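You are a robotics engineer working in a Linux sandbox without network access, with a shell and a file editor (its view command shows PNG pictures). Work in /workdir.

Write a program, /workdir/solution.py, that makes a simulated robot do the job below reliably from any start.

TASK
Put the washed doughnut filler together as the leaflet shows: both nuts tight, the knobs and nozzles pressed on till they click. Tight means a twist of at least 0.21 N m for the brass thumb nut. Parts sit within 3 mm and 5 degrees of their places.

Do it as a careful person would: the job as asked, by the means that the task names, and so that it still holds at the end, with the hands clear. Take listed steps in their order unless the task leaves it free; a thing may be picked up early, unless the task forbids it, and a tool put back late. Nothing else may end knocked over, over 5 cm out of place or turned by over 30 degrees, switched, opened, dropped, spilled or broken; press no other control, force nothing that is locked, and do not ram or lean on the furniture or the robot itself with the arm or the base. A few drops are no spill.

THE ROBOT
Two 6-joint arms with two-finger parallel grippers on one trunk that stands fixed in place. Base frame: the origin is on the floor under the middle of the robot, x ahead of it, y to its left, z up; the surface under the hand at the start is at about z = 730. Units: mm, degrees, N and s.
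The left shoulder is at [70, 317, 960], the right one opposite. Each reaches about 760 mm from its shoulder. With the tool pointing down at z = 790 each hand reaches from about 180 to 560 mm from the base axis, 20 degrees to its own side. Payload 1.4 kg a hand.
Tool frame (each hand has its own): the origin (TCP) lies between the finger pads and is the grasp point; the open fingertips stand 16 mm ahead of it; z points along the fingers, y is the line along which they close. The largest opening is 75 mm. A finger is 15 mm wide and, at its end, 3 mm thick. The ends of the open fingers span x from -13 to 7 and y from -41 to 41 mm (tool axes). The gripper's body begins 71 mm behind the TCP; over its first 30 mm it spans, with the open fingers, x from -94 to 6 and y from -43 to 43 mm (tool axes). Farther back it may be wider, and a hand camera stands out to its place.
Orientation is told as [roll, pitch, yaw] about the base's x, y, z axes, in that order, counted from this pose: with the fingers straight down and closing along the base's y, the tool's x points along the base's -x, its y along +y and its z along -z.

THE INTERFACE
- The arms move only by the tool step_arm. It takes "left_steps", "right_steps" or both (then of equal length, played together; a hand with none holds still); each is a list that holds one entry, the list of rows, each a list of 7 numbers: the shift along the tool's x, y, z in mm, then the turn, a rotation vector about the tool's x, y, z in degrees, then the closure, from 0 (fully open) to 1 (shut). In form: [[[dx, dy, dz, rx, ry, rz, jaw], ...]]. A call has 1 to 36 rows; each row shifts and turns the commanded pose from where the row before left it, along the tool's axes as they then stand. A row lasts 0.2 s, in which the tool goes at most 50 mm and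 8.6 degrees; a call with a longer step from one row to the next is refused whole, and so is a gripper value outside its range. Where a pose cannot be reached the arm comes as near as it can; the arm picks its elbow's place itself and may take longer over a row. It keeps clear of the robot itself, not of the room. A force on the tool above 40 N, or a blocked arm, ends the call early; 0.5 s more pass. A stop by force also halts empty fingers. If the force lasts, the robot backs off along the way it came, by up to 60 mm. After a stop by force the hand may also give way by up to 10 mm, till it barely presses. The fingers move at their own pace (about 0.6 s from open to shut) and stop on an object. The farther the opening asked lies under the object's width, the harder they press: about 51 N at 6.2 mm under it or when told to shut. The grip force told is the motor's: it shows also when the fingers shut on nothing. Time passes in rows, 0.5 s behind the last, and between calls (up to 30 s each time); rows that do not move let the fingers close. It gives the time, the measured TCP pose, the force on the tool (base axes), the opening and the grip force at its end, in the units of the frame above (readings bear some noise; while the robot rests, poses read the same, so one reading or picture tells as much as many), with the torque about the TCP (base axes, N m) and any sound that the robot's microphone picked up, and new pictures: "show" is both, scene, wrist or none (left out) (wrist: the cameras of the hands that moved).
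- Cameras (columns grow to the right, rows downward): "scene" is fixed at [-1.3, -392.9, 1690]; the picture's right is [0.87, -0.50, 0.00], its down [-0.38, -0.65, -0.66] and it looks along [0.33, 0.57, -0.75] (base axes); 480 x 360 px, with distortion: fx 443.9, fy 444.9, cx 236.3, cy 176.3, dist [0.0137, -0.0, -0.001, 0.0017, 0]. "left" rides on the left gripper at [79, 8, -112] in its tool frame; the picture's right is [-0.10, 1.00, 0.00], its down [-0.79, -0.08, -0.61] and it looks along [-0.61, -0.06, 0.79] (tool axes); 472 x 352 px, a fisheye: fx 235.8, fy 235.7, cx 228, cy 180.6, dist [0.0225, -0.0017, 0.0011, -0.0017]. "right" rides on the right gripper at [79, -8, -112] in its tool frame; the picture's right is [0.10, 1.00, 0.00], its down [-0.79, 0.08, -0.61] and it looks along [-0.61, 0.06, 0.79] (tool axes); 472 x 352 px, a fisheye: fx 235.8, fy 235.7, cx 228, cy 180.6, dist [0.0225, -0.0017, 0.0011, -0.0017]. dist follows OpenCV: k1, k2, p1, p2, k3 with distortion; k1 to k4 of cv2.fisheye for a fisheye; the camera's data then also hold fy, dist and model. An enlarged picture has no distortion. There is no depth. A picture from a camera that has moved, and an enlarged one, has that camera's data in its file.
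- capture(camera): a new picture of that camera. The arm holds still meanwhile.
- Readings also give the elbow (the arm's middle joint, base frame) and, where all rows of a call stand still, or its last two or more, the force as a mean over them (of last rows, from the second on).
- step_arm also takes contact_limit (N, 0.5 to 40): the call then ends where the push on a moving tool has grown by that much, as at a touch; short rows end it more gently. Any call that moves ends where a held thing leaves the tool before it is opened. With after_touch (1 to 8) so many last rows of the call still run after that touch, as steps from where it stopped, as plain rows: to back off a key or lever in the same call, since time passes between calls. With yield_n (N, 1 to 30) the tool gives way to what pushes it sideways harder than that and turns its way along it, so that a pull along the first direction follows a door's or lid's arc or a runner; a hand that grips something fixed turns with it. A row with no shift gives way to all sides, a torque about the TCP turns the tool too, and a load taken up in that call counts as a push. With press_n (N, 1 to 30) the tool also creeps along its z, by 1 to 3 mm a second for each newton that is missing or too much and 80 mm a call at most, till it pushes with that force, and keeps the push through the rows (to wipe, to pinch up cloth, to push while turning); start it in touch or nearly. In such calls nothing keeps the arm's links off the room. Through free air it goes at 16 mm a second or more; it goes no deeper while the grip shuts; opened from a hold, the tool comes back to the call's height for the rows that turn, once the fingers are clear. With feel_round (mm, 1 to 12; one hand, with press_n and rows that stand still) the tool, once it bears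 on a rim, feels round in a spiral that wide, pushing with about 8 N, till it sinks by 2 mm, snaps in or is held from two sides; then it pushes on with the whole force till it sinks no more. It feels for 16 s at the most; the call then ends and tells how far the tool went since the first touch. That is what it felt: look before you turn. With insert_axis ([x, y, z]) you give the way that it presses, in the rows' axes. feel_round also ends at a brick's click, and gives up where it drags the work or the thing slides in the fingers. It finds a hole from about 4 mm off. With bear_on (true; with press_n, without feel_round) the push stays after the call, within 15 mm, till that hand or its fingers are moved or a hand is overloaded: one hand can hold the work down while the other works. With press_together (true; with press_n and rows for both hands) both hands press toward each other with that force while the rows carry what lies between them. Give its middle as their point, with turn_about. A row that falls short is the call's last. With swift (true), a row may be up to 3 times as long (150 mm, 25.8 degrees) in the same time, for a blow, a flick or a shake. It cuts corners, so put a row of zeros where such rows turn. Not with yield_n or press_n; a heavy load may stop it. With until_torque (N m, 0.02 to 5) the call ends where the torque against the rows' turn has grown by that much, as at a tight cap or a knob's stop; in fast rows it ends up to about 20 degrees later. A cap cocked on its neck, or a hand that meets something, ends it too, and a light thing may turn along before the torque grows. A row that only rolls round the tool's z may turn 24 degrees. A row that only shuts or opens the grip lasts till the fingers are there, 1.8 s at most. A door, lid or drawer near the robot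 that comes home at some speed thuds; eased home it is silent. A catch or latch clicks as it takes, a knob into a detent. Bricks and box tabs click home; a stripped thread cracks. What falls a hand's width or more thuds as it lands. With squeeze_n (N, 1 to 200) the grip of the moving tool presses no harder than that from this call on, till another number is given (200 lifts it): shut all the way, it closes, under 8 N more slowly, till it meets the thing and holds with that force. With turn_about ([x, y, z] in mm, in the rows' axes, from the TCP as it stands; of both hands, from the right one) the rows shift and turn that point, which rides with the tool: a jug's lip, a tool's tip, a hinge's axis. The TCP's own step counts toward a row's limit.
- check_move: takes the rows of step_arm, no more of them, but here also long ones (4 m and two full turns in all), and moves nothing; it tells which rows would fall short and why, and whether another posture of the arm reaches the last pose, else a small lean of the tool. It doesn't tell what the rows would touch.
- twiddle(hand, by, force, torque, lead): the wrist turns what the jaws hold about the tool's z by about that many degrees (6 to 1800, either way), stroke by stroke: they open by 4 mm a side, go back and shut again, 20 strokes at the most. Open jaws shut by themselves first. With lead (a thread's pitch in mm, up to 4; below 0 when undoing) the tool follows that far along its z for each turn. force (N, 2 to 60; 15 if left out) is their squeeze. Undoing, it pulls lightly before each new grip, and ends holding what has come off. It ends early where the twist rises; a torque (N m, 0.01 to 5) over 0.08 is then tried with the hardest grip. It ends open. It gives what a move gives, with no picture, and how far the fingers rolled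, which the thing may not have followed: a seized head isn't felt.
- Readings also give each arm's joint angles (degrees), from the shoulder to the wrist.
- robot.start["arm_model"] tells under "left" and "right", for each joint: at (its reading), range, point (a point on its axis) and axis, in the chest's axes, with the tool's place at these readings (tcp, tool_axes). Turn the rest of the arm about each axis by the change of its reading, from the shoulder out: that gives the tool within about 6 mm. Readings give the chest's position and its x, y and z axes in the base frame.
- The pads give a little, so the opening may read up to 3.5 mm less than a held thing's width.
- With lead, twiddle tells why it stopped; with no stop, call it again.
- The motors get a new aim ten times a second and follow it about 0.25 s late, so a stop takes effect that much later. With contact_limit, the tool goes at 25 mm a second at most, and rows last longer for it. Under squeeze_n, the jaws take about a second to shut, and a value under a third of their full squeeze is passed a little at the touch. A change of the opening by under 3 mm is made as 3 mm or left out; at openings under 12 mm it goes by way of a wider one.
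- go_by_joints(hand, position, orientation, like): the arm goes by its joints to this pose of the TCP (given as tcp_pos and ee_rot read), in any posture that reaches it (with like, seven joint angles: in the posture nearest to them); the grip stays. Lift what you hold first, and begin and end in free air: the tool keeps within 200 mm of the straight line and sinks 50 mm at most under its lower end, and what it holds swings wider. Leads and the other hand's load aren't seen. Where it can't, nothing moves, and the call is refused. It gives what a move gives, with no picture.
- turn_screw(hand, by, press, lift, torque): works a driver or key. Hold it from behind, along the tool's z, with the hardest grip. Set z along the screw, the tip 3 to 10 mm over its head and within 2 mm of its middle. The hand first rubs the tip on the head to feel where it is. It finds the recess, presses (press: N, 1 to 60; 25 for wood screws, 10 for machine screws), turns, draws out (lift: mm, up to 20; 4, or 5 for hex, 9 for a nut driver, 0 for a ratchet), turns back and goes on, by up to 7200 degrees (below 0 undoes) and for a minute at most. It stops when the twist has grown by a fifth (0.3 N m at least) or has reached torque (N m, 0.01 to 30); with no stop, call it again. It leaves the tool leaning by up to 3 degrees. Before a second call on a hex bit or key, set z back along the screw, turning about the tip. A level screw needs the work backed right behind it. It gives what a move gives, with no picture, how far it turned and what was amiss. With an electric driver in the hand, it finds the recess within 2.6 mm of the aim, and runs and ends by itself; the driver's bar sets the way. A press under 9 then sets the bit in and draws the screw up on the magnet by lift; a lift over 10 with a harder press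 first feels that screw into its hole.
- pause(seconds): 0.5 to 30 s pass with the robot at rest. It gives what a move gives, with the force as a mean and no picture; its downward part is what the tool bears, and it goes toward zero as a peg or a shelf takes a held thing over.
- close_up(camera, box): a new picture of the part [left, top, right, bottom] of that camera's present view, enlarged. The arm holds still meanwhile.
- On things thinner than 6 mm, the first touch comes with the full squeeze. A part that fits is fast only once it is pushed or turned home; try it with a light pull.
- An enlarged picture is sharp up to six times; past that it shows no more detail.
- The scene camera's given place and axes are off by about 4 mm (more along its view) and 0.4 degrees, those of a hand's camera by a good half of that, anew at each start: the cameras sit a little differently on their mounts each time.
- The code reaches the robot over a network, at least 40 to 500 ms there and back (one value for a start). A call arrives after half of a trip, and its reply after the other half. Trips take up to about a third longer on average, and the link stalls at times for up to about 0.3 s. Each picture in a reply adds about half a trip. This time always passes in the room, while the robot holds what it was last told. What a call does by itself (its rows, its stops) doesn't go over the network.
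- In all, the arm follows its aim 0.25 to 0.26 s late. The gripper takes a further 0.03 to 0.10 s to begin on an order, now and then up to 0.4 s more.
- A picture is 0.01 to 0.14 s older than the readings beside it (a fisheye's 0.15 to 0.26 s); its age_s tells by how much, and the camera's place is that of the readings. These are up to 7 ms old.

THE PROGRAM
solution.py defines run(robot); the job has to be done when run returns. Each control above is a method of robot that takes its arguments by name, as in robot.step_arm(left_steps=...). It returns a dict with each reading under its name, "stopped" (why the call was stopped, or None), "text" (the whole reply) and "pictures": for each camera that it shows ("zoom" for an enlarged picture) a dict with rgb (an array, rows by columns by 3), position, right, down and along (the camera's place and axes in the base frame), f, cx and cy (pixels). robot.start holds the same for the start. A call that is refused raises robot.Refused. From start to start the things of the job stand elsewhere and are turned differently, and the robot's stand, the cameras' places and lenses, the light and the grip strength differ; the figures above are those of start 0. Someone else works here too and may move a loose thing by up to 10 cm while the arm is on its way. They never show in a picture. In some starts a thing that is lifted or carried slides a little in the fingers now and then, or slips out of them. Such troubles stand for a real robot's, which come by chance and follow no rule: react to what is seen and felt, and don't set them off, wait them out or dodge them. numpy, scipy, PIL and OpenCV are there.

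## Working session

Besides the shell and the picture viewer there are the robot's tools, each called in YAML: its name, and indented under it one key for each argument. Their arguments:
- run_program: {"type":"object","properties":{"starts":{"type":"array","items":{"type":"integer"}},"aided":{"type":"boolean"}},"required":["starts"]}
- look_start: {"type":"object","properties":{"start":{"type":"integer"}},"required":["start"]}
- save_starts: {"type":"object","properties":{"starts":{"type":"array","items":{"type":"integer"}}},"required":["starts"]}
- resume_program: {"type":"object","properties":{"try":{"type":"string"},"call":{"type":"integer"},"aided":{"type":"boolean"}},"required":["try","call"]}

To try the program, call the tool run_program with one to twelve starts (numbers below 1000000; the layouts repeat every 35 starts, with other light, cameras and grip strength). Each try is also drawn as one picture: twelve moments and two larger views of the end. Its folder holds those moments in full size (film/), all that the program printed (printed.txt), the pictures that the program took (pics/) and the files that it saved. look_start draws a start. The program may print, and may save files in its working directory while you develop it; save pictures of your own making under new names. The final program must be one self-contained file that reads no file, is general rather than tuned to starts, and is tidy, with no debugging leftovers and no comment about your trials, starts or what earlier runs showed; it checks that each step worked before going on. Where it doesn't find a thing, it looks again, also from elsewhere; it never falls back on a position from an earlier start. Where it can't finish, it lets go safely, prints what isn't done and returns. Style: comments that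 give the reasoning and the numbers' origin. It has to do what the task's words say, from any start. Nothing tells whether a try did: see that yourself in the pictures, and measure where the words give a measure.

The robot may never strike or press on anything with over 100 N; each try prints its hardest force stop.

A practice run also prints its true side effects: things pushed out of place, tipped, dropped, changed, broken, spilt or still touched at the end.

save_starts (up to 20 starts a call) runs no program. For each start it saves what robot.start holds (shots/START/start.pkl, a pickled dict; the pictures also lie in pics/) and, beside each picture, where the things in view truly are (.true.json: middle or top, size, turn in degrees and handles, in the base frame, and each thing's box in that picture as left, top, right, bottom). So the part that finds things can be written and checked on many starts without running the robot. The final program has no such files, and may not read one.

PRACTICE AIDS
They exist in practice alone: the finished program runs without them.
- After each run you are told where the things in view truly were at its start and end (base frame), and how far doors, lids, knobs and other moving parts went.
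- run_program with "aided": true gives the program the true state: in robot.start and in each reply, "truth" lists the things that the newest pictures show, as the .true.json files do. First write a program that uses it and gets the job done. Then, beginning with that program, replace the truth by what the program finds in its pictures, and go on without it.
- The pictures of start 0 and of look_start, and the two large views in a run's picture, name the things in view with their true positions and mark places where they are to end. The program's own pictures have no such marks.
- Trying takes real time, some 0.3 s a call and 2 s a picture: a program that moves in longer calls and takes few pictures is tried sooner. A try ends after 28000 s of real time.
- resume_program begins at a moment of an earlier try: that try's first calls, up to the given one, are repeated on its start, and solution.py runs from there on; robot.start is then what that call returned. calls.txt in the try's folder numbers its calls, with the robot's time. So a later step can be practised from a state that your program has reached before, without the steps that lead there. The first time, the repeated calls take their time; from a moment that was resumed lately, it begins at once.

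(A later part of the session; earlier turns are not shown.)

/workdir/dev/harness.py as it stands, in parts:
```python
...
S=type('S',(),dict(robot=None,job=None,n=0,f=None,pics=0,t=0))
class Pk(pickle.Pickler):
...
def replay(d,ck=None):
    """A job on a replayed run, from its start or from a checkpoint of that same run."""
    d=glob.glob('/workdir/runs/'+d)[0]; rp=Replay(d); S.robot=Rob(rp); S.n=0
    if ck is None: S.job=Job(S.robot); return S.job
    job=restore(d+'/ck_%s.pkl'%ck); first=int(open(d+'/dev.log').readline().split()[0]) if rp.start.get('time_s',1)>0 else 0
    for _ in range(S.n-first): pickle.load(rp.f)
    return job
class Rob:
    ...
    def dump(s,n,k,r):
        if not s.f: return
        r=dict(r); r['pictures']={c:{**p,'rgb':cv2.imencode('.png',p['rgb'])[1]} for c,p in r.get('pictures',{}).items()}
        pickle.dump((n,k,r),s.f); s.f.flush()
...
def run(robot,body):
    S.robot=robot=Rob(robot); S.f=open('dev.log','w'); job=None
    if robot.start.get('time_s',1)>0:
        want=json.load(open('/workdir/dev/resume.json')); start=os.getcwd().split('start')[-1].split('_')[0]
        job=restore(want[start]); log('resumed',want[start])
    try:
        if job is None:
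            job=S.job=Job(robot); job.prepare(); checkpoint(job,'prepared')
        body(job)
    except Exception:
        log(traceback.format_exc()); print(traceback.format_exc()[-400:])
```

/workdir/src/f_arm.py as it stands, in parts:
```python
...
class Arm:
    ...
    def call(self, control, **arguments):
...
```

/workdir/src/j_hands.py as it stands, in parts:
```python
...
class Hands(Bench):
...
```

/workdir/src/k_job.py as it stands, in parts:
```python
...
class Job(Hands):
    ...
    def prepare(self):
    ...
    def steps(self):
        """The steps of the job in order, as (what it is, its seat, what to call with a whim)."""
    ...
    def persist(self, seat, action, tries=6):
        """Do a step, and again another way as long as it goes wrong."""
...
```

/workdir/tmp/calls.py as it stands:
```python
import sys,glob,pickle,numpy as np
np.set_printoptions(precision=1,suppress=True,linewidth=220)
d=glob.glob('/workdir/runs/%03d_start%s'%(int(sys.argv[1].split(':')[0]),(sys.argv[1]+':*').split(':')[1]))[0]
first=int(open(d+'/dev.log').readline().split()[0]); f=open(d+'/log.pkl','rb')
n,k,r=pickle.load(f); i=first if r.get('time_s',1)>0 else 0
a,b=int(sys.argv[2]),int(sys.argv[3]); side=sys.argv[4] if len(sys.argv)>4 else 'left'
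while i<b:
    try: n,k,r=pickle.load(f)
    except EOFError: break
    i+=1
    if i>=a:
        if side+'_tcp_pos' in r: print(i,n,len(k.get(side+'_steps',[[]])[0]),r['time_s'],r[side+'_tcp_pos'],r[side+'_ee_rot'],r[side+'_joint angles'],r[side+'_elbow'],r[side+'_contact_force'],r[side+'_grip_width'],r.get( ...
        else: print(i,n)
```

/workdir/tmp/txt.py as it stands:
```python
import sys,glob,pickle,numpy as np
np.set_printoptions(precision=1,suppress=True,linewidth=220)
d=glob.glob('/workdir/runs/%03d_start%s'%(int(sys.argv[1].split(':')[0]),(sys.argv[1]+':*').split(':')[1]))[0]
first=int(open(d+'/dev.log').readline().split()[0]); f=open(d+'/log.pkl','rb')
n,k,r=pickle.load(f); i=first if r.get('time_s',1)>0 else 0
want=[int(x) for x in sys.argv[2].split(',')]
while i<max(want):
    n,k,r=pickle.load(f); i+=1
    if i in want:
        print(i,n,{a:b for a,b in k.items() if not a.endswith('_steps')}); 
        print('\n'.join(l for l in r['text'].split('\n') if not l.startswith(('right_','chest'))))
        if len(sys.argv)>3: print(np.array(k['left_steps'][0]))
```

```bash
cd /workdir && cat > tmp/t9.py <<'E'
import sys; sys.path.insert(0,'/workdir/dev')
import harness as H
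from harness import *
H.note=lambda *a:None
job=replay('037_start4')
of=Arm.follow
def follow(s,c,p,**k):
    try: of(s,c,p,**k)
    finally: print(S.n,'goal',np.array(c)[-1],'miss',np.array(c)[-1]-s.joints,'aim-j',s.aims-s.joints,'bias',s.bias)
Arm.follow=follow
H.log=lambda *a:None
try: job.prepare()
except Mishap as m: print(m)
E
python tmp/t9.py | tail -7; python tmp/txt.py 37:4 32
```

```text
24 goal [ 42.42   7.04  36.98 -47.66   3.98 -77.27] miss [ 0.02  0.37 -0.28  0.31 -0.24 -0.07] aim-j [ 0.19 -0.04  0.01 -0.11 -0.12  0.14] bias [-0.01  0.04 -0.04 -0.03 -0.04 -0.01]
26 goal [ 37.41  14.15  26.77 -44.4    2.73  -1.17] miss [ 0.07  0.04 -0.02 -0.04  0.11  0.27] aim-j [-0.11  0.46 -0.34  0.26 -0.08  0.46] bias [ 0.01  0.05 -0.05 -0.04 -0.02  0.05]
28 goal [ 51.36  -2.04  47.83 -69.28   2.9   -1.13] miss [ 0.16  0.08  0.35 -0.4  -0.61 -0.68] aim-j [ 0.35 -0.25  0.58 -0.77 -0.49 -0.46] bias [ 0.04  0.06  0.02 -0.12 -0.14 -0.09]
30 goal [ 28.68  51.37 -25.43 -49.26   0.03  79.19] miss [ 0.11 -0.61  0.94 -0.3   0.11 -0.  ] aim-j [-0.03 -0.16  0.69 -0.74 -0.19  0.11] bias [ 0.06 -0.06  0.21 -0.18 -0.12 -0.09]
32 goal [ -9.43  52.87 -55.62 -20.99   4.88 -81.83] miss [-0.11 -1.17  2.32 -1.3   0.19  0.27] aim-j [-0.23 -0.85  2.25 -1.15  0.23 -0.02] bias [ 0.04 -0.29  0.68 -0.44 -0.08 -0.04]
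35 goal [-23.45  48.85 -34.53 -38.11   4.86 -81.78] miss [-0.27  1.49 -4.09  1.31  0.34  0.27] aim-j [-0.05  0.24 -0.61  0.37  0.02  0.04] bias [ 0.04 -0.29  0.68 -0.44 -0.08 -0.04]
the arm did not get where it was sent
32 step_arm {}
time_s: 59.4
left_tcp_pos: [624.8, 265.1, 972.7]
left_ee_rot: [24.0, 1.1, -90.2]
left_contact_force: [2.2, 0.1, 1.6]
left_wrist_torque: [0.0, 0.0, -0.02]
left_grip_width: 74.9
left_finger_force: 0.0
left_joint angles: [9.3, 54.0, 0.0, 32.2, 70.3, 94.7, -82.1]
left_elbow: [289.9, 262.0, 1114.9]
left joints allow a turn about the tool's z of: [30.0, -10.0]
```

```bash
cd /workdir && W=165 ./lg 37 15 | awk '$1>=168 && $1<=410' | grep -v -e travel | sed 's/|x [-0-9.,]*)/)/g'
```

```text
 171  316  75  290   refit barrel(416.8,319.7,852.2|z -0.01,0.00,1.00) [0.19 0.04 0.14 0.07 0.12 0.17 0.32 0.18 0.12]
 173  319  75  292   refit barrel(416.1,320.9,841.6|z -0.00,0.00,1.00) [0.33 0.06 0.13 0.07 0.20]
 173  319  75  292 inhand [-1.25 -0.13 -2.39  0.08 -0.34  0.  ] 9.13
 176  324  75  296 tap [0. 0. 0.] [-0.36 -0.2  10.2 ] [ 0.5  -0.27  1.86] [2.00 0.90 -1.60]
 177  325  75  297 slide 2 [-0.12  0.35 -0.43] 0.03 [-4.10 -0.60 1.70]
 178  327  75  298 slide 5 [ 0.57 -0.14 -0.67] 0.28 [1.20 -0.40 7.20]
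 183  331  76  303   refit barrel(415.1,321.4,825.7|z 0.01,0.01,1.00) [0.24 0.20 0.25]
 183  331  76  303 placed [-0.06 -0.44 -1.26] 0.57
 183  331  76  303 CHECKPOINT s04 call 183
 183  331  76  303 STEP 5 put on a barrel
 183  331  76  303 plan left False 5.88 barrel(397.9,114.8,758.2|z 0.01,0.92,0.40) (-11.1,0.0,3.0|z 0.94,0.00,-0.34) (413.7,211
 188  345  77  310   refit barrel(398.1,113.7,758.1|z -0.03,0.93,0.37) [0.02 0.01 -0.01 0.03 0.05]
 188  345  77  310 MISHAP the barrel is not where it was
 188  345  77  310 scan 78 4 0.00 0.00
 199  369  84  329 inspect barrel [-0.00 0.00] (422.0,-9.2,759.1|z 0.00,0.85,-0.52)
 202  372  85  332 inspect barrel [0.04 0.04 0.11 0.11] (447.5,100.9,748.0|z 0.02,-1.00,-0.01)
 205  380  87  338 inspect barrel [0.05 0.04 0.04 0.00] (335.9,30.4,759.4|z 0.02,1.00,-0.01)
 208  386  88  342 inspect barrel [-0.01 0.03 0.01] (419.7,195.6,822.6|z 0.07,-1.00,0.00)
 208  386  89  343 scan 712 10 0.03 0.03
 231  444 108  390 inspect barrel [0.31 0.33 0.33 0.34] (583.6,324.0,760.6|z 0.01,0.01,-1.00)
 231  444 111  392 room [[1 piston(512.2,465.5,795.3|z -0.01,-0.00,1.00)]]
 231  444 112  393 plan left True 4.89 piston(512.2,465.5,795.3|z -0.01,-0.00,1.00) (-3.0,0.0,32.0|z 0.00,0.00,-1.00) (283.0,163.
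 235  455 112  399   refit piston(512.6,466.1,795.5|z -0.00,-0.01,1.00) [0.43 0.06 0.37 0.02 0.15]
 235  455 112  399 pick piston(512.6,466.1,795.5|z -0.00,-0.01,1.00) (511.8,468.8,827.5|z 0.00,0.01,-1.00) [0.65 0.49 0.21 0.12 0
 238  460 112  401 gripped 25.90 27
 242  468 113  408   refit piston(286.5,163.7,812.6|z -0.01,0.02,1.00) [0.20 0.01 0.21 0.19 0.07 0.25 0.25 0.29 0.08]
 244  471 113  410   refit piston(283.1,162.5,795.0|z 0.00,0.00,1.00) [0.37 0.14 0.42 0.22 0.29]
 244  471 113  410 inhand [-0.4   0.21 -7.12  0.46 -0.71  0.  ] 20.00
 251  478 114  416   refit piston(283.0,161.8,789.7|z -0.00,0.01,1.00) [0.36 0.02 0.13 0.16 0.33]
 251  478 116  418 plan left True 14.71 barrel(583.5,323.7,760.6|z 0.01,0.01,-1.00) (-6.6,0.0,-9.5|z 0.64,0.00,0.77) (285.6,343.4,
 255  489 116  423   refit barrel(583.2,323.9,760.6|z 0.00,-0.00,-1.00) [0.44 0.06 0.13 0.03 0.10]
 255  489 116  423 pick barrel(583.2,323.9,760.6|z 0.00,-0.00,-1.00) (581.5,330.3,770.1|z 0.17,-0.62,-0.77) [-0.22  0.26 -0.   -0
 260  497 116  426 gripped 35.10 36
 266  517 117  440   refit barrel(291.4,334.3,761.4|z 0.50,0.87,-0.06) [0.40 -0.01 0.36 0.30 -0.00 0.00 -0.04 -0.01 0.06]
 268  520 118  442   refit barrel(285.2,341.5,756.1|z 0.50,0.87,-0.01) [0.40 0.05 0.30 0.03 0.09]
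 268  520 118  442 inhand [ 0.94  0.12 -0.64  0.14  0.83  0.12] 7.04
 275  528 118  449   refit barrel(280.5,345.4,748.4|z 0.48,0.88,0.01) [0.03 0.05 0.03 0.19 0.02]
 275  528 119  449 plan left False 4.66 barrel(280.5,345.4,748.4|z 0.48,0.88,0.01) (-8.4,0.0,17.4|z 0.87,0.00,-0.50) (413.8,211.
 279  535 119  453   refit barrel(279.1,344.8,748.8|z 0.48,0.88,0.01) [0.47 0.37 0.06 0.37 0.27]
 279  535 119  453 pick barrel(279.1,344.8,748.8|z 0.48,0.88,0.01) (287.4,360.0,757.4|z -0.24,-0.43,-0.87) [-1.35 -0.65  0.49  0
 285  545 119  461 gripped 35.40 36
 289  553 120  469   refit barrel(417.1,210.2,835.4|z 0.02,-0.01,1.00) [0.08 0.17 0.10 0.23 0.11 -0.04 0.07 0.16 0.06]
 291  555 120  471   refit barrel(418.0,211.0,838.4|z 0.01,-0.01,1.00) [0.17 0.28 0.40 0.21 0.06]
 291  555 120  471 inhand [ 0.01 -0.   12.21 -0.04 -1.01  0.06] 15.25
 295  562 120  475 tap [0. 0. 0.] [ 1.2  -0.3  10.66] [ 5.89 -1.43  8.13] [0.00 -0.10 1.50]
 298  568 120  479 tap [0. 0. 0.] [ 0.7  -0.26 10.47] [ 5.1  -2.56  8.74] [1.00 0.30 -0.60]
 300  569 121  481   refit barrel(412.3,211.5,838.2|z 0.02,-0.00,1.00) [0.21]
 303  575 121  484 tap [1.3 0.  0. ] [ 1.33 -0.66 10.73] [ 4.7  -2.43  7.88] [0.60 0.10 0.70]
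 306  580 121  487 tap [0.  1.3 0. ] [ 0.48  1.37 10.74] [ 3.91 -0.94  8.98] [1.50 -0.30 0.50]
 309  586 121  491 tap [-1.3  0.   0. ] [-1.39  0.02 11.02] [ 2.14 -2.32  9.29] [1.10 0.70 -0.30]
 313  593 121  495 tap [-0.  -1.3  0. ] [ 0.2  -1.46 10.96] [ 3.53 -2.32  8.63] [0.30 -0.40 0.90]
 315  595 121  497   refit barrel(411.5,211.6,841.0|z 0.02,-0.00,1.00) [0.27]
 317  599 121  500 tap [0. 0. 0.] [ 0.01 -0.63 10.39] [ 2.85 -1.94  8.41] [0.50 -0.40 -0.10]
 321  606 121  504 tap [2.4 0.  0. ] [ 2.68  0.44 10.59] [ 4.78 -2.44  7.53] [0.20 -0.30 0.70]
 324  611 121  508 tap [1.2  2.08 0.  ] [ 1.42  1.55 10.53] [ 4.74 -2.01  8.17] [0.80 -1.50 1.50]
 328  618 121  513 tap [-1.2   2.08  0.  ] [-0.81  1.45 11.33] [ 2.42 -0.05  9.39] [0.10 -0.60 1.00]
 331  624 121  517 tap [-2.4  0.   0. ] [-2.56 -0.12 11.  ] [ 0.63 -1.62  9.4 ] [-0.30 0.40 1.70]
 335  631 121  521 tap [-1.2  -2.08  0.  ] [-1.1  -2.19 11.01] [ 4.21 -3.7   8.22] [1.10 1.60 4.00]
 338  636 121  525 tap [ 1.2  -2.08  0.  ] [ 1.71 -2.53 11.22] [ 5.23 -2.38  8.35] [0.10 0.00 0.90]
 339  638 121  526 MISHAP the barrel does not go in
 343  647 122  534   refit barrel(286.7,728.9,775.7|z 0.02,-0.04,1.00) [0.22 0.05 -0.03 -0.00 0.34 -0.03 0.13 0.03 0.10]
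 345  649 123  536   refit barrel(288.9,716.0,768.4|z 0.00,0.01,1.00) [0.26 0.04 -0.03 -0.02 0.18]
 345  649 123  536 inhand [ 0.7  -0.11 -0.9   0.    0.66 -0.01] 20.00
 353  662 123  544 plan left False 4.04 barrel(290.8,718.3,759.7|z 0.00,0.00,1.00) (-4.9,0.0,26.5|z 0.34,0.00,-0.94) (413.8,211.
 357  665 124  547   refit barrel(290.5,717.9,759.6|z -0.00,0.00,1.00) [-0.00 0.02 0.02 0.02 0.03]
 357  665 124  547 MISHAP the barrel is not where it was
 357  665 124  547 scan 72 3 0.00 0.00
 366  680 128  559 inspect barrel [0.03 0.04] (199.4,655.2,748.1|z 0.49,0.87,-0.00)
 369  685 129  563 inspect barrel [0.02 0.02] (200.6,697.5,748.0|z -0.32,-0.95,0.00)
 372  690 131  567 inspect barrel [0.22 0.22 0.07 0.04] (277.1,718.2,760.2|z 0.01,0.02,-1.00)
 372  690 136  572 plan left True 11.27 barrel(277.1,718.2,760.2|z 0.01,0.02,-1.00) (8.5,0.0,16.1|z -0.94,0.00,0.34) (290.8,718.4,
 376  700 137  577   refit barrel(274.9,718.4,760.3|z 0.01,0.01,-1.00) [0.60 0.45 0.59 0.64 0.54]
 376  700 137  577 pick barrel(274.9,718.4,760.3|z 0.01,0.01,-1.00) (266.5,718.6,744.1|z 0.94,-0.01,-0.33) [-2.21  0.11  0.11 -0
 380  708 137  580 gripped 35.40 36
 382  712 137  583   call step_arm {} STOP stopped in row 7 (left hand): the arm was blocked; the commanded pose is now the measured one the left forearm leant on so
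 383  712 137  583 MISHAP stopped in row 7 (left hand): the arm was blocked; the commanded pose is now the measured one
 384  715 137  585   call step_arm stops so far: 1 F=[0.2, -0.1, -1.2] T=[0.02, 0.01, -0.02] w=35.4
 386  715 138  587   refit barrel(291.3,720.9,774.4|z 0.01,-0.01,-1.00) [0.24 0.10 0.01 0.06 0.07 0.07 0.26 0.05 0.30]
 387  717 138  588   call step_arm stops so far: 1 F=[-0.1, -0.3, -0.7] T=[-0.04, 0.02, 0.01] w=35.4
 388  717 138  589   refit barrel(290.6,718.5,764.0|z 0.00,-0.00,-1.00) [0.03 0.05 0.07 0.01 0.00]
 388  717 138  589 inhand [-0.26  0.   -0.33  0.03 -1.02 -0.07] 3.89
 389  718 138  590   call step_arm stops so far: 1 F=[0.5, -0.8, -1.4] T=[0.0, -0.01, 0.0] w=35.4
 390  720 138  591   call step_arm stops so far: 1 F=[-0.5, -1.8, 1.8] T=[-0.01, 0.0, -0.01] w=35.4
 391  722 138  592   call step_arm stops so far: 1 F=[1.0, -1.4, 1.1] T=[0.01, 0.0, -0.05] w=35.4
 392  723 138  592   call step_arm stops so far: 1 F=[-0.28, 0.82, -0.01] T=[0.02, -0.01, 0.0] w=51.3
 393  725 138  593   call step_arm stops so far: 1 F=[0.4, 0.3, -0.6] T=[0.0, 0.03, 0.0] w=51.3
 393  725 143  599 plan left True 12.22 barrel(290.7,718.4,759.7|z -0.00,0.00,-1.00) (11.1,0.0,13.0|z -0.94,0.00,0.34) (290.7,718.
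 394  731 143  601   call step_arm stops so far: 1 F=[0.14, 0.27, -0.38] T=[0.0, -0.01, -0.01] w=51.3
 395  732 143  601   call step_arm stops so far: 1 F=[0.6, 0.2, 0.0] T=[-0.02, 0.02, 0.0] w=51.3
 397  732 144  603   refit barrel(289.6,721.9,760.0|z -0.00,0.00,-1.00) [0.59 0.49 0.63 0.62 0.02]
 397  732 144  603 pick barrel(289.6,721.9,760.0|z -0.00,0.00,-1.00) (278.5,721.9,747.0|z 0.94,0.00,-0.34) [-1.13  3.57  0.28  0
 398  735 144  604   call step_arm stops so far: 1 F=[-0.9, -1.8, -0.5] T=[0.0, -0.01, 0.0] w=51.3
 399  737 144  604   call step_arm stops so far: 1 F=[-0.8, -0.6, 0.5] T=[-0.03, -0.01, 0.03] w=51.3
 400  738 144  605   call step_arm stops so far: 1 F=[-0.99, -0.07, 0.7] T=[0.02, -0.01, -0.01] w=35.4
 400  738 144  605 gripped 35.40 36
 401  739 144  606   call step_arm stops so far: 1 F=[-0.7, 1.2, -2.6] T=[0.02, 0.01, 0.05] w=35.4
 402  745 144  609   call step_arm stops so far: 1 F=[0.2, 0.1, -1.6] T=[-0.02, 0.04, 0.03] w=35.4
 404  745 144  611   refit barrel(300.8,721.1,760.8|z -1.00,-0.01,-0.06) [0.19 0.04 0.02 0.01 0.01 0.08 0.24 0.01 0.12]
 405  748 144  612   call step_arm stops so far: 1 F=[-0.7, 0.2, -2.1] T=[-0.04, 0.01, 0.03] w=35.4
 406  748 144  613   refit barrel(289.2,716.9,752.3|z -1.00,-0.01,0.02) [0.28 0.02 -0.00 0.04 0.19]
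 406  748 144  613 inhand [-0.51  0.03  0.26  0.01  0.77 -0.03] 6.72
 407  749 144  614   call step_arm stops so far: 1 F=[1.0, 0.6, -1.7] T=[0.0, 0.05, 0.03] w=35.4
 408  751 144  615   call step_arm stops so far: 1 F=[1.2, 0.7, -2.9] T=[0.07, 0.08, -0.01] w=35.4
 409  753 144  616   call step_arm stops so far: 1 F=[2.0, 1.6, 2.3] T=[-0.06, 0.05, 0.01] w=35.4
 410  754 144  617   call step_arm stops so far: 1 F=[1.7, 1.3, -1.4] T=[0.04, 0.04, -0.01] w=35.4
```

```bash
cd /workdir && cat tmp/sh.py; python tmp/txt.py 37:15 380,381,382 | grep -v -e torque -e finger -e time_s; python tmp/sh.py 37:15 231,255,268,275,279,289,291,315,345 3 420
```

```text
import sys,glob,cv2,numpy as np
# sh.py run first last [cols] [scale]
run=glob.glob('/workdir/runs/%03d_start%s'%(int(sys.argv[1].split(':')[0]),(sys.argv[1].split(':')+['*'])[1]))[0]
sel=sys.argv[2]
fs=sorted(glob.glob(run+'/ov/*.jpg'))
def keep(f):
    b=f.split('/')[-1][:-4]; n=int(b[:4])
    if sel=='i': return b.endswith('i')
    for p in sel.split(','):
        a=p.split('-')
        if int(a[0])<=n<=int(a[-1]): return True
fs=[f for f in fs if keep(f)]
cols=int(sys.argv[3]) if len(sys.argv)>3 else 3; w=int(sys.argv[4]) if len(sys.argv)>4 else 500
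ims=[]
for f in fs:
    im=cv2.imread(f); s=w/im.shape[1]; im=cv2.resize(im,None,fx=s,fy=s,interpolation=cv2.INTER_AREA); im=cv2.convertScaleAbs(im,alpha=1.25)
    cv2.putText(im,f.split('/')[-1][:-4],(4,16),0,.55,(0,255,255),2); ims.append(im)
h=max(i.shape[0] for i in ims); ims=[np.pad(i,((0,h-i.shape[0]),(0,w-i.shape[1]),(0,0))) for i in ims]
while len(ims)%cols: ims.append(ims[0]*0)
cv2.imwrite('/workdir/tmp/s.png',np.vstack([np.hstack(ims[i:i+cols]) for i in range(0,len(ims),cols)]))
380 step_arm {'squeeze_n': 200}
left_tcp_pos: [262.9, 733.1, 750.2]
left_ee_rot: [15.4, -67.4, -14.9]
left_contact_force: [0.0, 0.6, -0.1]
left_mean force: [-0.2, 0.67, 0.34]
left_grip_width: 35.4
left_joint angles: [-81.3, 54.8, 0.0, 98.7, 2.1, 23.9, -69.9]
left_elbow: [96.1, 533.0, 1112.0]
left joints allow a turn about the tool's z of: [40.0, -190.0]
381 step_arm {}
left_tcp_pos: [263.2, 730.3, 758.6]
left_ee_rot: [14.1, -67.5, -13.8]
left_contact_force: [-0.3, 1.1, -2.3]
left_grip_width: 35.4
left_joint angles: [-81.2, 53.1, 0.0, 99.3, 3.7, 24.0, -70.0]
left_elbow: [94.8, 528.8, 1118.0]
left joints allow a turn about the tool's z of: [40.0, -190.0]
382 step_arm {}
left_tcp_pos: [265.9, 756.8, 835.2]
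left_ee_rot: [7.7, -66.0, -7.3]
left_contact_force: [0.6, -1.0, -1.7]
left_grip_width: 35.4
left_joint angles: [-81.0, 47.0, 0.0, 87.4, 23.9, 25.7, -69.7]
left_elbow: [93.1, 510.8, 1140.0]
left joints allow a turn about the tool's z of: [40.0, -190.0]
the left forearm leant on something, up to 13 N
stops so far: 1
stopped in row 7 (left hand): the arm was blocked; the commanded pose is now the measured one
```

View /workdir/tmp/s.png

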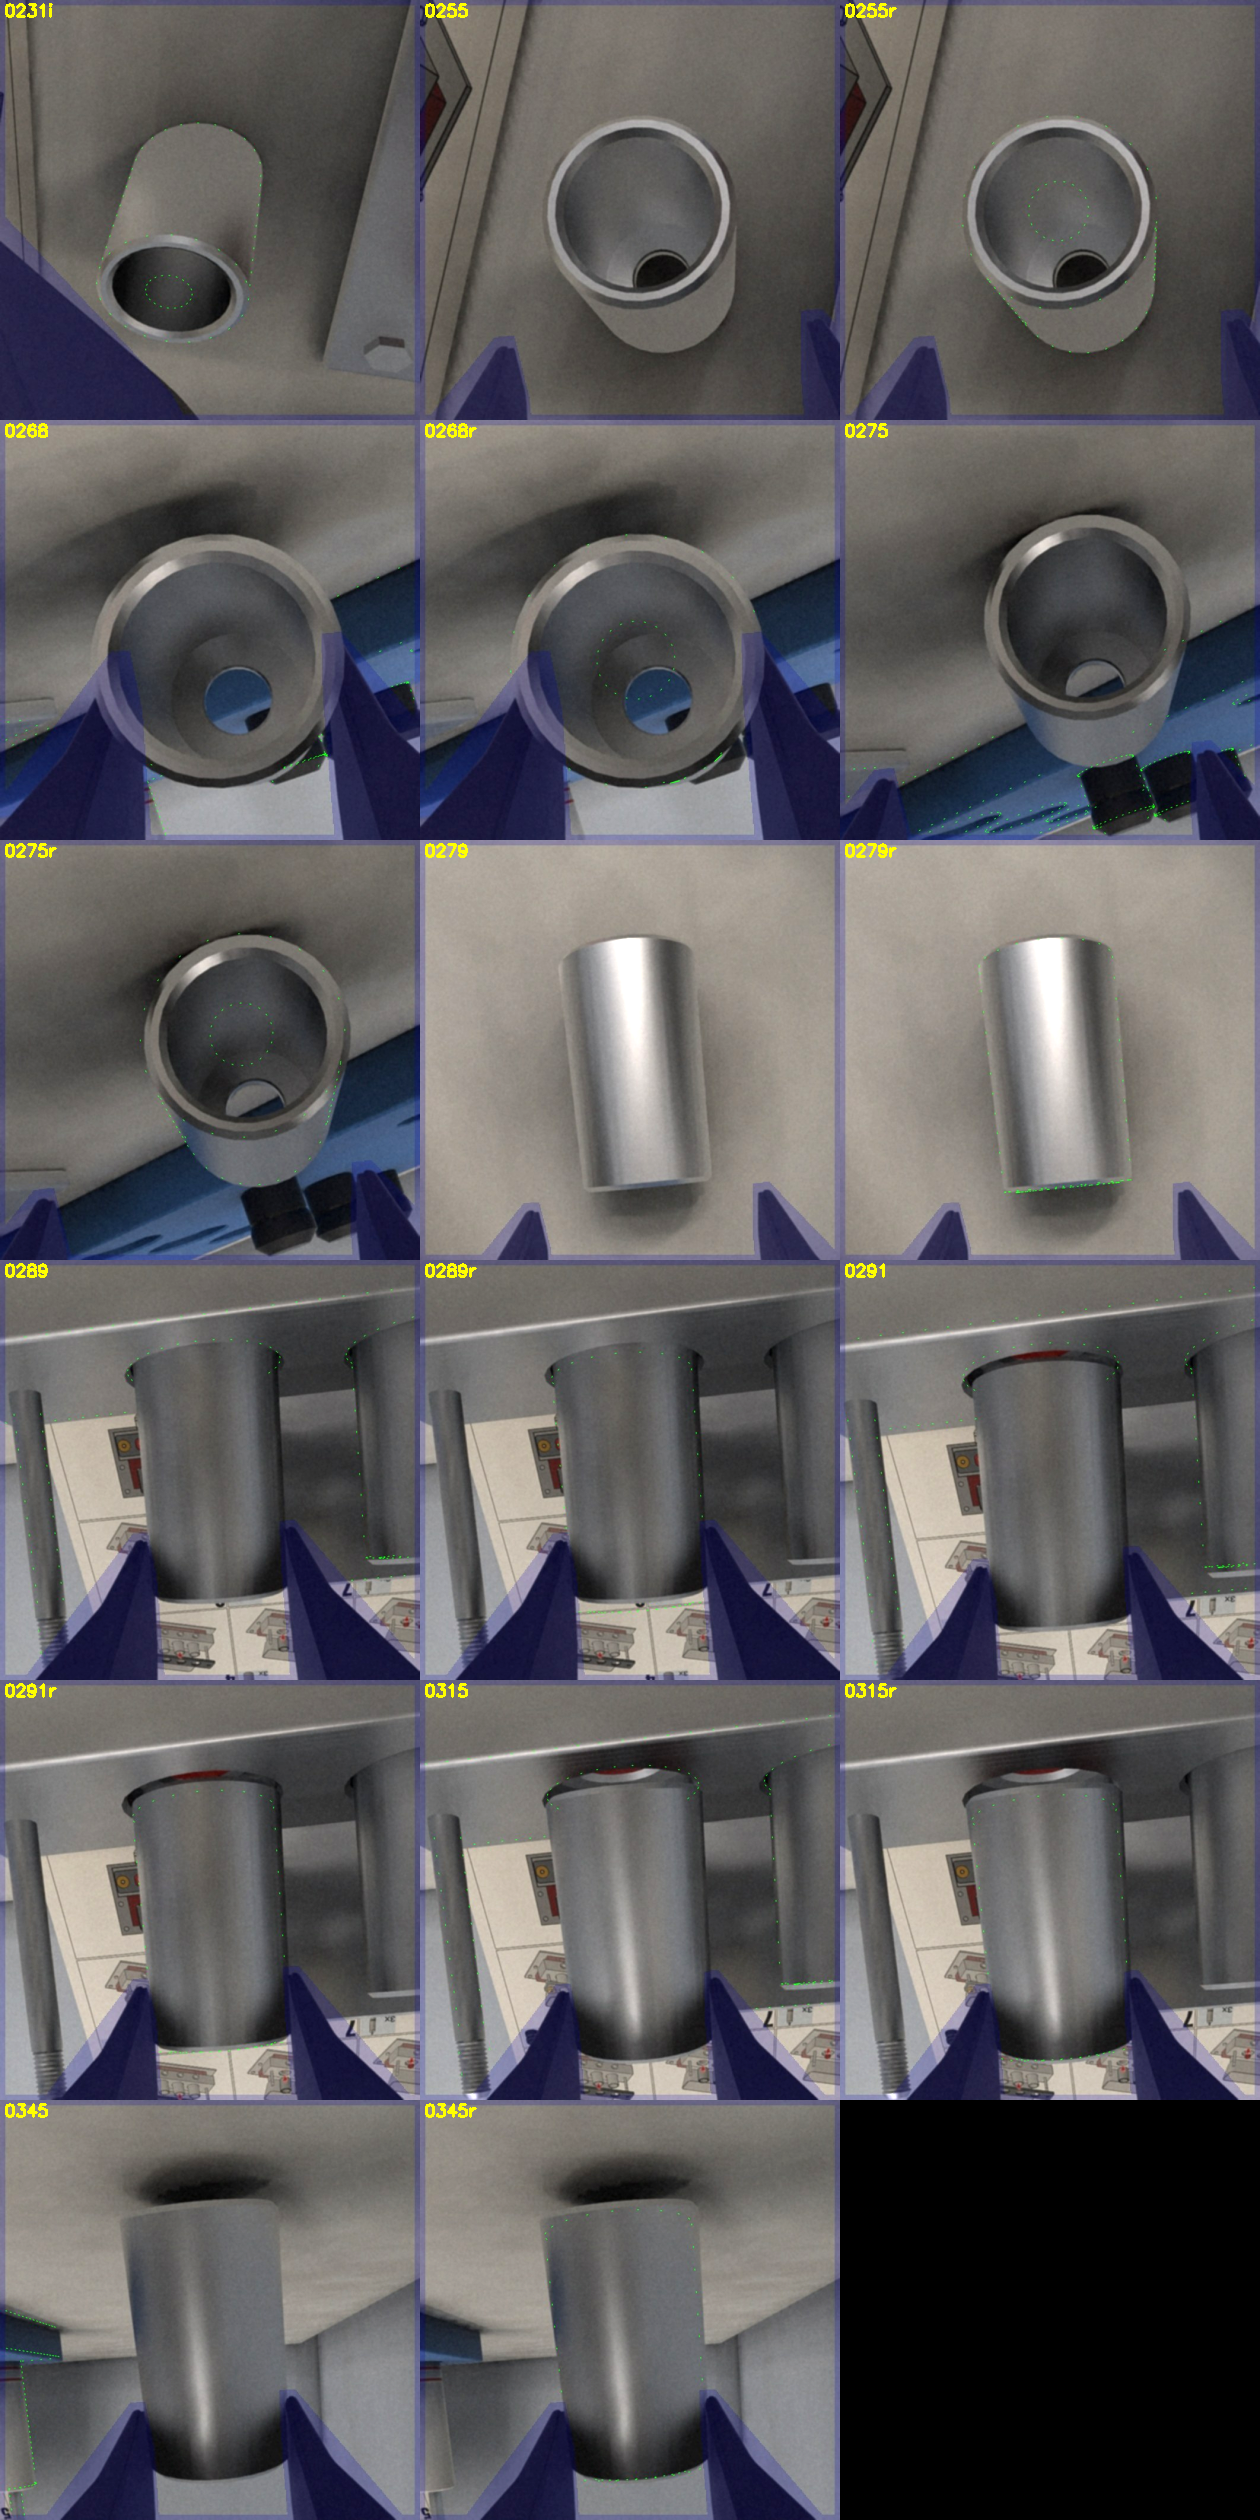

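```bash
cd /workdir && cat src/b_shape.py && cat > dev/rp.py <<'E'
"""Replay helpers: rp.until('037_start15','s04',call) runs the job on the logged replies up to a refit at that call."""
import sys; sys.path.insert(0,'/workdir/dev')
import harness as H
from harness import *
class Stop(BaseException): pass
def refits(d,ck,last=10**9,hook=None):
    """Replays; calls hook(job,part,doubt,views,starts) before each refit."""
    job=replay(d,ck); H.note=lambda *a:None; H.log=lambda *a:None
    old=Hands.refit
    def refit(s,part,doubt,views,starts):
        hook(s,part,doubt,views,starts)
        if S.n>=last: raise Stop
        return old(s,part,doubt,views,starts)
    Hands.refit=refit
    try:
        if ck is None: job.prepare()
        for i,(name,seat,action) in enumerate(job.steps()):
            if i<getattr(job,'done',0): continue
            job.persist(seat,action)
    except (Stop,EOFError,Mishap) as e: pass
    finally: Hands.refit=old
    return job
E
cat > tmp/t10.py <<'E'
import sys; sys.path.insert(0,'/workdir/dev')
from rp import *
# store all refit situations of the runs, for offline work on the models
import io
for s in (14,15,17,18,19):
    out=[]
    def hook(job,part,doubt,views,starts):
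        keep=job.views; job.views=[]
        for v in views: v.maps={}
        b=io.BytesIO(); Pk(b).dump((job,part,doubt,views,starts)); job.views=keep
        import zlib; out.append((S.n,part.kind.name,part.parent is job.left.hand or part.parent is job.right.hand,zlib.compress(b.getvalue(),1)))
    refits('037_start%d'%s,'prepared',hook=hook)
    pickle.dump(out,open('tmp/refits_%d.pkl'%s,'wb')); print(s,len(out),S.n,flush=True)
E
time python tmp/t10.py; du -sh tmp/refits_*; df -h . | tail -1
```

```text
< truncated: earlier output is in /tmp/bash_jobs.1000/7302b54c0e04/stdout >
:3].T, points[-1].shape))
        if self.radius:
            sight, share = unit(eye), self.radius / norm(eye)[..., None]
            across = unit(np.cross(sight, [0.01, 1, 0]))
            around = circle(24)
            out = around[:, :1] * across + around[:, 1:2] * np.cross(sight, across)
            points.append(self.radius * (share * sight + np.sqrt(np.abs(1 - share ** 2)) * out))
            tangents.append(np.cross(sight, out))
        return (apply(pose, np.concatenate(points, -2)),
                np.concatenate(tangents, -2) @ np.swapaxes(pose[..., :3, :3], -1, -2))

    @property
    def skin(self):
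        """Points well inside the shape, at which a picture should have its colour."""
        spots = np.vstack([0.55 * np.eye(3), -0.55 * np.eye(3)])
        return np.concatenate([apply(frame, spots * half) for frame, half, _ in self.solids])

    def hull(self):
        """Points all over the surface, some 12 mm apart."""
        points = []
        for frame, half, is_round in self.solids:
            xs, ys, zs = (np.linspace(-h, h, 2 + int(h / 7)) for h in half)
            section = half[0] * circle(8) if is_round else lattice(xs, ys, [0])
            points += [apply(frame, section + z * Z) for z in zs]
        return np.concatenate(points)

    def solids_at(self, pose):
        return [(pose @ frame, half, is_round) for frame, half, is_round in self.solids]


def circle(count):
    a = np.arange(count) * 2 * np.pi / count
    return np.stack([np.cos(a), np.sin(a), 0 * a], 1)


def gap(solids, points, reach=30.0):
    """Each point's distance from the nearest solid: below 0 inside, `reach` at the most."""
    flat = points.reshape(-1, 3)
    x, y, z = np.ascontiguousarray(flat.T, np.float32)
    spans = [(c.min() - reach, c.max() + reach) for c in (x, y, z)]
    result = np.full(len(flat), float(reach))
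    for frame, half, is_round in solids:
        middle, size = place_of(frame), np.abs(frame[:3, :3]) @ half
        if any(m + s < low or m - s > high for m, s, (low, high) in zip(middle, size, spans)):
            continue
        low, high = np.float32(middle - size - reach), np.float32(middle + size + reach)
        near = np.flatnonzero((z < high[2]) & (z > low[2]) & (x < high[0]) & (x > low[0])
                              & (y < high[1]) & (y > low[1]))
        local = np.abs((flat[near] - middle) @ frame[:3, :3])
        over = local - half
        if is_round:
            over = np.stack([norm(local[:, :2]) - half[0], over[:, 2]], 1)
        result[near] = np.minimum(result[near], norm(np.maximum(over, 0)) + np.minimum(over.max(1), 0))
    return result.reshape(points.shape[:-1])


def in_sight(solids, points, eye, skin=0.7):
    """Which points the eye sees. Solids lose a thin skin, so that their own edges show."""
    flat = points.reshape(-1, 3)
    seen = np.ones(len(flat), bool)
    rays = unit(flat - eye)
    for frame, half, is_round in solids:
        to_middle = place_of(frame) - eye
        near = np.flatnonzero(seen & (rays @ to_middle > np.sqrt(max(0, to_middle @ to_middle - half @ half)))
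                              if to_middle @ to_middle > half @ half else seen)
        if not len(near):
            continue
        start = -to_middle @ frame[:3, :3]
        way = (flat[near] - eye) @ frame[:3, :3] + 1e-9
        inner = np.maximum(half - skin, 0.1)
        a, b = (-inner - start) / way, (inner - start) / way
        enter, leave = np.minimum(a, b).max(1), np.maximum(a, b).min(1)
        if is_round:
            square = (way[:, :2] ** 2).sum(1)
            middle = -(way[:, :2] @ start[:2]) / square
            root = np.sqrt(np.maximum(middle ** 2 - (start[:2] @ start[:2] - inner[0] ** 2) / square, 0))
            enter, leave = np.maximum(enter, middle - root), np.minimum(leave, middle + root)
        seen[near] = ~((enter < leave) & (enter < 1) & (leave > 0))
    return seen.reshape(points.shape[:-1])


14 70 752
15 104 1052
17 55 895
18 83 851
Still running in the background as job /tmp/bash_jobs.1000/7302b54c0e04 (pid 6700).
```

```bash
cd /workdir && cat > lg <<'E'
#!/bin/bash
# lg RUN START [from to] : the log without the routine lines
grep -v -e go_by -e settle -e '  look' -e ' travel ' -e 'stops so far: [0-9]* F' -e CHECKP runs/$(printf %03d $((10#$1)))_start${2:-*}/dev.log | awk -v a=${3:-0} -v b=${4:-99999} '$1>=a && $1<=b {$2="";$3="";$4="";print}' | sed -e 's/|x [-0-9.,]*)/)/g' -e 's/  */ /g' -e 's/\([0-9]\)\.[0-9]\([,|]\)/\1\2/g' -e 's/-0\.00/0/g' -e 's/0\.00/0/g'| cut -c1-${W:-130}
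E
./lg 37 17 530 600; echo; ./lg 37 17 690 720 | head -20; cat /tmp/bash_jobs.1000/7302b54c0e04/stdout | tail -8
```

```text
530 STEP 14 put on a piston
530 plan left False 3.09 piston(511,482,793|z -0.01,-0.01,1.00) (-4,0,31|z 0.17,0,-0.98) (418,280,860|z 0,0,1.00)
534 refit piston(511,482,794|z 0,-0.01,1.00) [0.46 0.32 0.29 0.28 0.40]
534 pick piston(511,482,794|z 0,-0.01,1.00) (508,485,825|z 0.12,-0.12,-0.99) [ 0.21 -0.11 0.43 -0.12 0.44 0.2 ] 17.34
540 gripped 25.90 27
542 call step_arm {} STOP stopped in row 5 (left hand): the held thing left the tool; the commanded pose is now the measured one F
543 MISHAP the piston slipped out of the fingers
543 scan 84 4 0 0
554 inspect piston [0.02 0.02 0.03 0.03] (533,519,763|z -0.59,-0.81,0.01)
557 inspect piston [0 0 0 0] (522,324,879|z 0.26,0.97,-0.01)
560 inspect piston [0.03 0.03] (434,371,923|z 0.01,0.01,-1.00)
563 inspect piston [0.02 0.02 0 0] (638,446,768|z -0.47,0.76,0.45)
563 scan 722 11 0.01 0.01
588 inspect piston [0.18 0.39] (401,-160,742|z -1.00,-0.01,0)
588 plan left False 4.21 piston(510,537,795|z 0,0,1.00) (1,0,32|z -0.50,0,-0.87) (418,280,860|z 0,0,1.00)
592 refit piston(508,535,795|z -0.01,0.01,1.00) [0.09 0.11 0.12 0.17 0.05]
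592 MISHAP the piston is not where it was
592 scan 95 4 0 0

694 tap [2.4 0. 0. ] [ 2.1 0.11 65.45] [ 1.73 0.21 63.23] [0.40 1.00 3.50]
698 tap [1.2 2.08 0. ] [ 1.66 2.55 65.71] [ 0.3 1.88 62.56] [-1.80 -0.90 2.90]
703 tap [-1.2 2.08 0. ] [-1.71 1.61 65.21] [-1.08 1.84 61.88] [-1.60 -1.30 1.20]
707 tap [-2.4 0. 0. ] [-2.97 0.43 66.13] [-1.55 0.93 61.69] [0.30 -0.10 2.10]
710 tap [-1.2 -2.08 0. ] [-1.64 -1.85 65.74] [-1.32 -1.06 61.94] [-0.60 -0.20 1.50]
713 tap [ 1.2 -2.08 0. ] [ 0.61 -2.17 66.35] [ 0.16 -1.38 62.24] [0.30 0.20 2.10]
714 MISHAP the piston does not go in
718 refit piston(507,539,828|z 0.01,0,1.00) [0.13 0 0.09 0.13 0 -0.06 0.21 0.02 -0.01]
720 refit piston(509,536,816|z 0.01,0,1.00) [0.19 0.15 0.17 0.01 0]
720 inhand [ 0.13 -0.11 -3.64 -0.13 -0.25 -0.11] 20
18 83 851
19 92 864
86M	tmp/refits_14.pkl
140M	tmp/refits_15.pkl
80M	tmp/refits_17.pkl
118M	tmp/refits_18.pkl
126M	tmp/refits_19.pkl
/dev/vda        252G  4.6G   77G   6% /
```

```bash
cd /workdir && sed -n 1,62p src/b_shape.py; python tmp/calls.py 37:17 540 543; python tmp/sh.py 37:17 554,588,592 3 400; ls runs/037_start17/film | head -20
```

```text
# ---------------------------------------------------------------------------------------------
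# Shapes: what a thing fills (for clearance and sight lines) and which edges it shows.
# ---------------------------------------------------------------------------------------------
class Shape:
    """Boxes and cylinders, with samples (point, tangent) along the edges worth looking for."""

    def __init__(self, step=5.0, side_step=None):
        self.step, self.side_step = step, side_step or step
        self.solids = []   # (frame, half sizes, is a cylinder along the frame's z)
        self.cones = []    # (frame, r0, z0, r1, z1): round faces, whose outline depends on the view
        self.edges = np.zeros((0, 6))
        self.radius = 0    # of a ball

    def line(self, a, b):
        a, b = np.array(a, float), np.array(b, float)
        count = max(2, int(norm(b - a) / self.step))
        shares = np.linspace(0.06, 0.94, count)[:, None]   # corners are rounded
        self.add_edges(np.eye(4), a + shares * (b - a), np.tile(unit(b - a), (count, 1)))

    def ring(self, centre, radius, frame=np.eye(4), count=None):
        around = circle(count or max(12, int(8 * radius / self.step)))
        self.add_edges(frame, np.array(centre) + radius * around, np.cross(Z, around))

    def add_edges(self, frame, points, tangents):
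        rows = np.hstack([apply(frame, points), tangents @ frame[:3, :3].T])
        self.edges = np.vstack([self.edges, rows])

    def box(self, xs, ys, zs, rims=(), corners=False, frame=np.eye(4)):
        """A box; `rims` are the heights at which its outline counts as an edge."""
        low, high = np.array([xs, ys, zs], float).T
        self.solids.append((frame @ shift((low + high) / 2), (high - low) / 2, False))
        for z in rims:
            for i in (0, 1):
                self.line((xs[0], ys[i], z), (xs[1], ys[i], z))
                self.line((xs[i], ys[0], z), (xs[i], ys[1], z))
        if corners:
            for x, y in itertools.product(xs, ys):
                self.line((x, y, zs[0]), (x, y, zs[1]))

    def lathe(self, sections, rings=(), frame=np.eye(4)):
        """A round thing along the frame's z: sections (r0, z0, r1, z1) and edge rings (r, z)."""
        for r0, z0, r1, z1 in sections:
            r = (r0 + r1) / 2
            self.solids.append((frame @ shift((z0 + z1) / 2 * Z), np.array([r, r, (z1 - z0) / 2]), True))
            self.cones.append((frame, r0, z0, r1, z1))
        for r, z in rings:
            self.ring(z * Z, r, frame)

    def outline(self, pose, eye):
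        """Points and tangents of all edges, hidden or not, at a pose (or a stack) from the eye."""
        stack = pose.shape[:-2]
        eye = apply(inverse(pose), eye[None])
        points = [np.broadcast_to(self.edges[:, :3], stack + (len(self.edges), 3))]
        tangents = [np.broadcast_to(self.edges[:, 3:], points[0].shape)]
        for frame, r0, z0, r1, z1 in self.cones:
            local = apply(inverse(frame), eye)
            # The sight line grazes a cone along the two generators at this angle from the eye.
            level = r0 + (r1 - r0) / (z1 - z0) * (local[..., 2] - z0)
            graze = np.arccos(np.clip(level / (norm(local[..., :2]) + 1e-6), -1, 1))
            shares = np.linspace(0.1, 0.9, max(2, int((z1 - z0) / self.side_step)))[:, None]
            for side in (-1, 1):
                a = np.arctan2(local[..., 1], local[..., 0]) + side * graze
540 step_arm 1 1042.3 [518.8, 482.8, 827.3] [1.2, -12.2, -45.2] [-20.7, 55.1, 0.0, 57.5, 61.2, 79.4, -65.2] [281.0, 384.0, 1111.0] [1.1, -0.7, 0.8] 25.9  
541 step_arm 6 1044.2 [520.5, 482.6, 853.6] [1.2, -12.2, -45.2] [-20.7, 54.8, 0.0, 52.0, 67.1, 79.4, -65.2] [281.1, 382.9, 1112.0] [1.0, 0.9, -1.1] 25.9  
542 step_arm 32 1046.0 [504.8, 437.7, 950.6] [4.9, -17.5, -51.9] [-17.5, 38.6, 0.0, 58.6, 71.7, 75.5, -67.3] [235.9, 356.1, 1166.0] [0.2, 1.0, -0.4] 0.0 stopped in row 5 (left hand): the held thing left the tool; the commanded pose is now the measured one 
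543 go_by_joints 0 1046.9 [504.6, 438.7, 950.3] [4.8, -17.4, -51.8] [-17.6, 38.7, 0.0, 58.6, 71.7, 75.5, -67.3] [235.9, 356.1, 1166.0] [0.7, -0.4, 0.8] 0.0  
00_0s.png
01_47s.png
02_137s.png
03_207s.png
04_293s.png
05_410s.png
06_630s.png
07_868s.png
08_1070s.png
09_1288s.png
10_1592s.png
11_1804s.png
```

View /workdir/tmp/s.png

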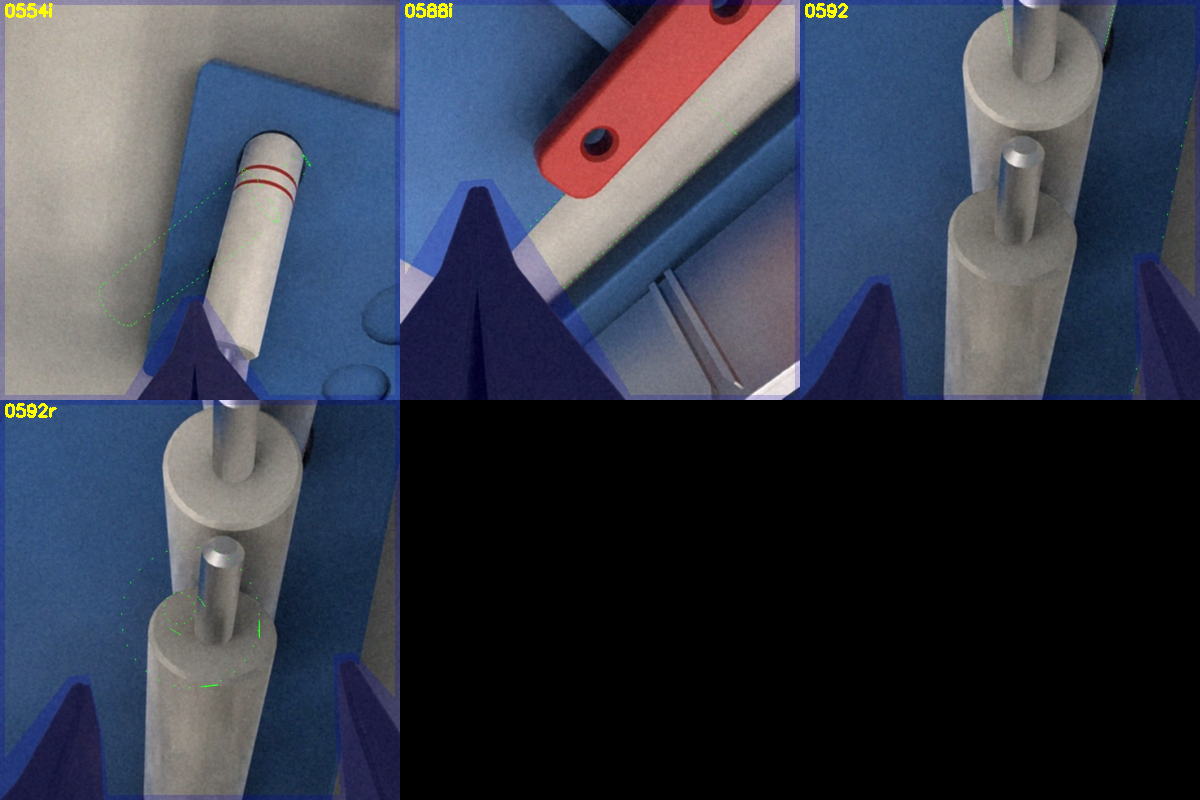

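```bash
cd /workdir && python tmp/sh.py 37:17 545-553,591 3 520
```

```text
(no output)
```

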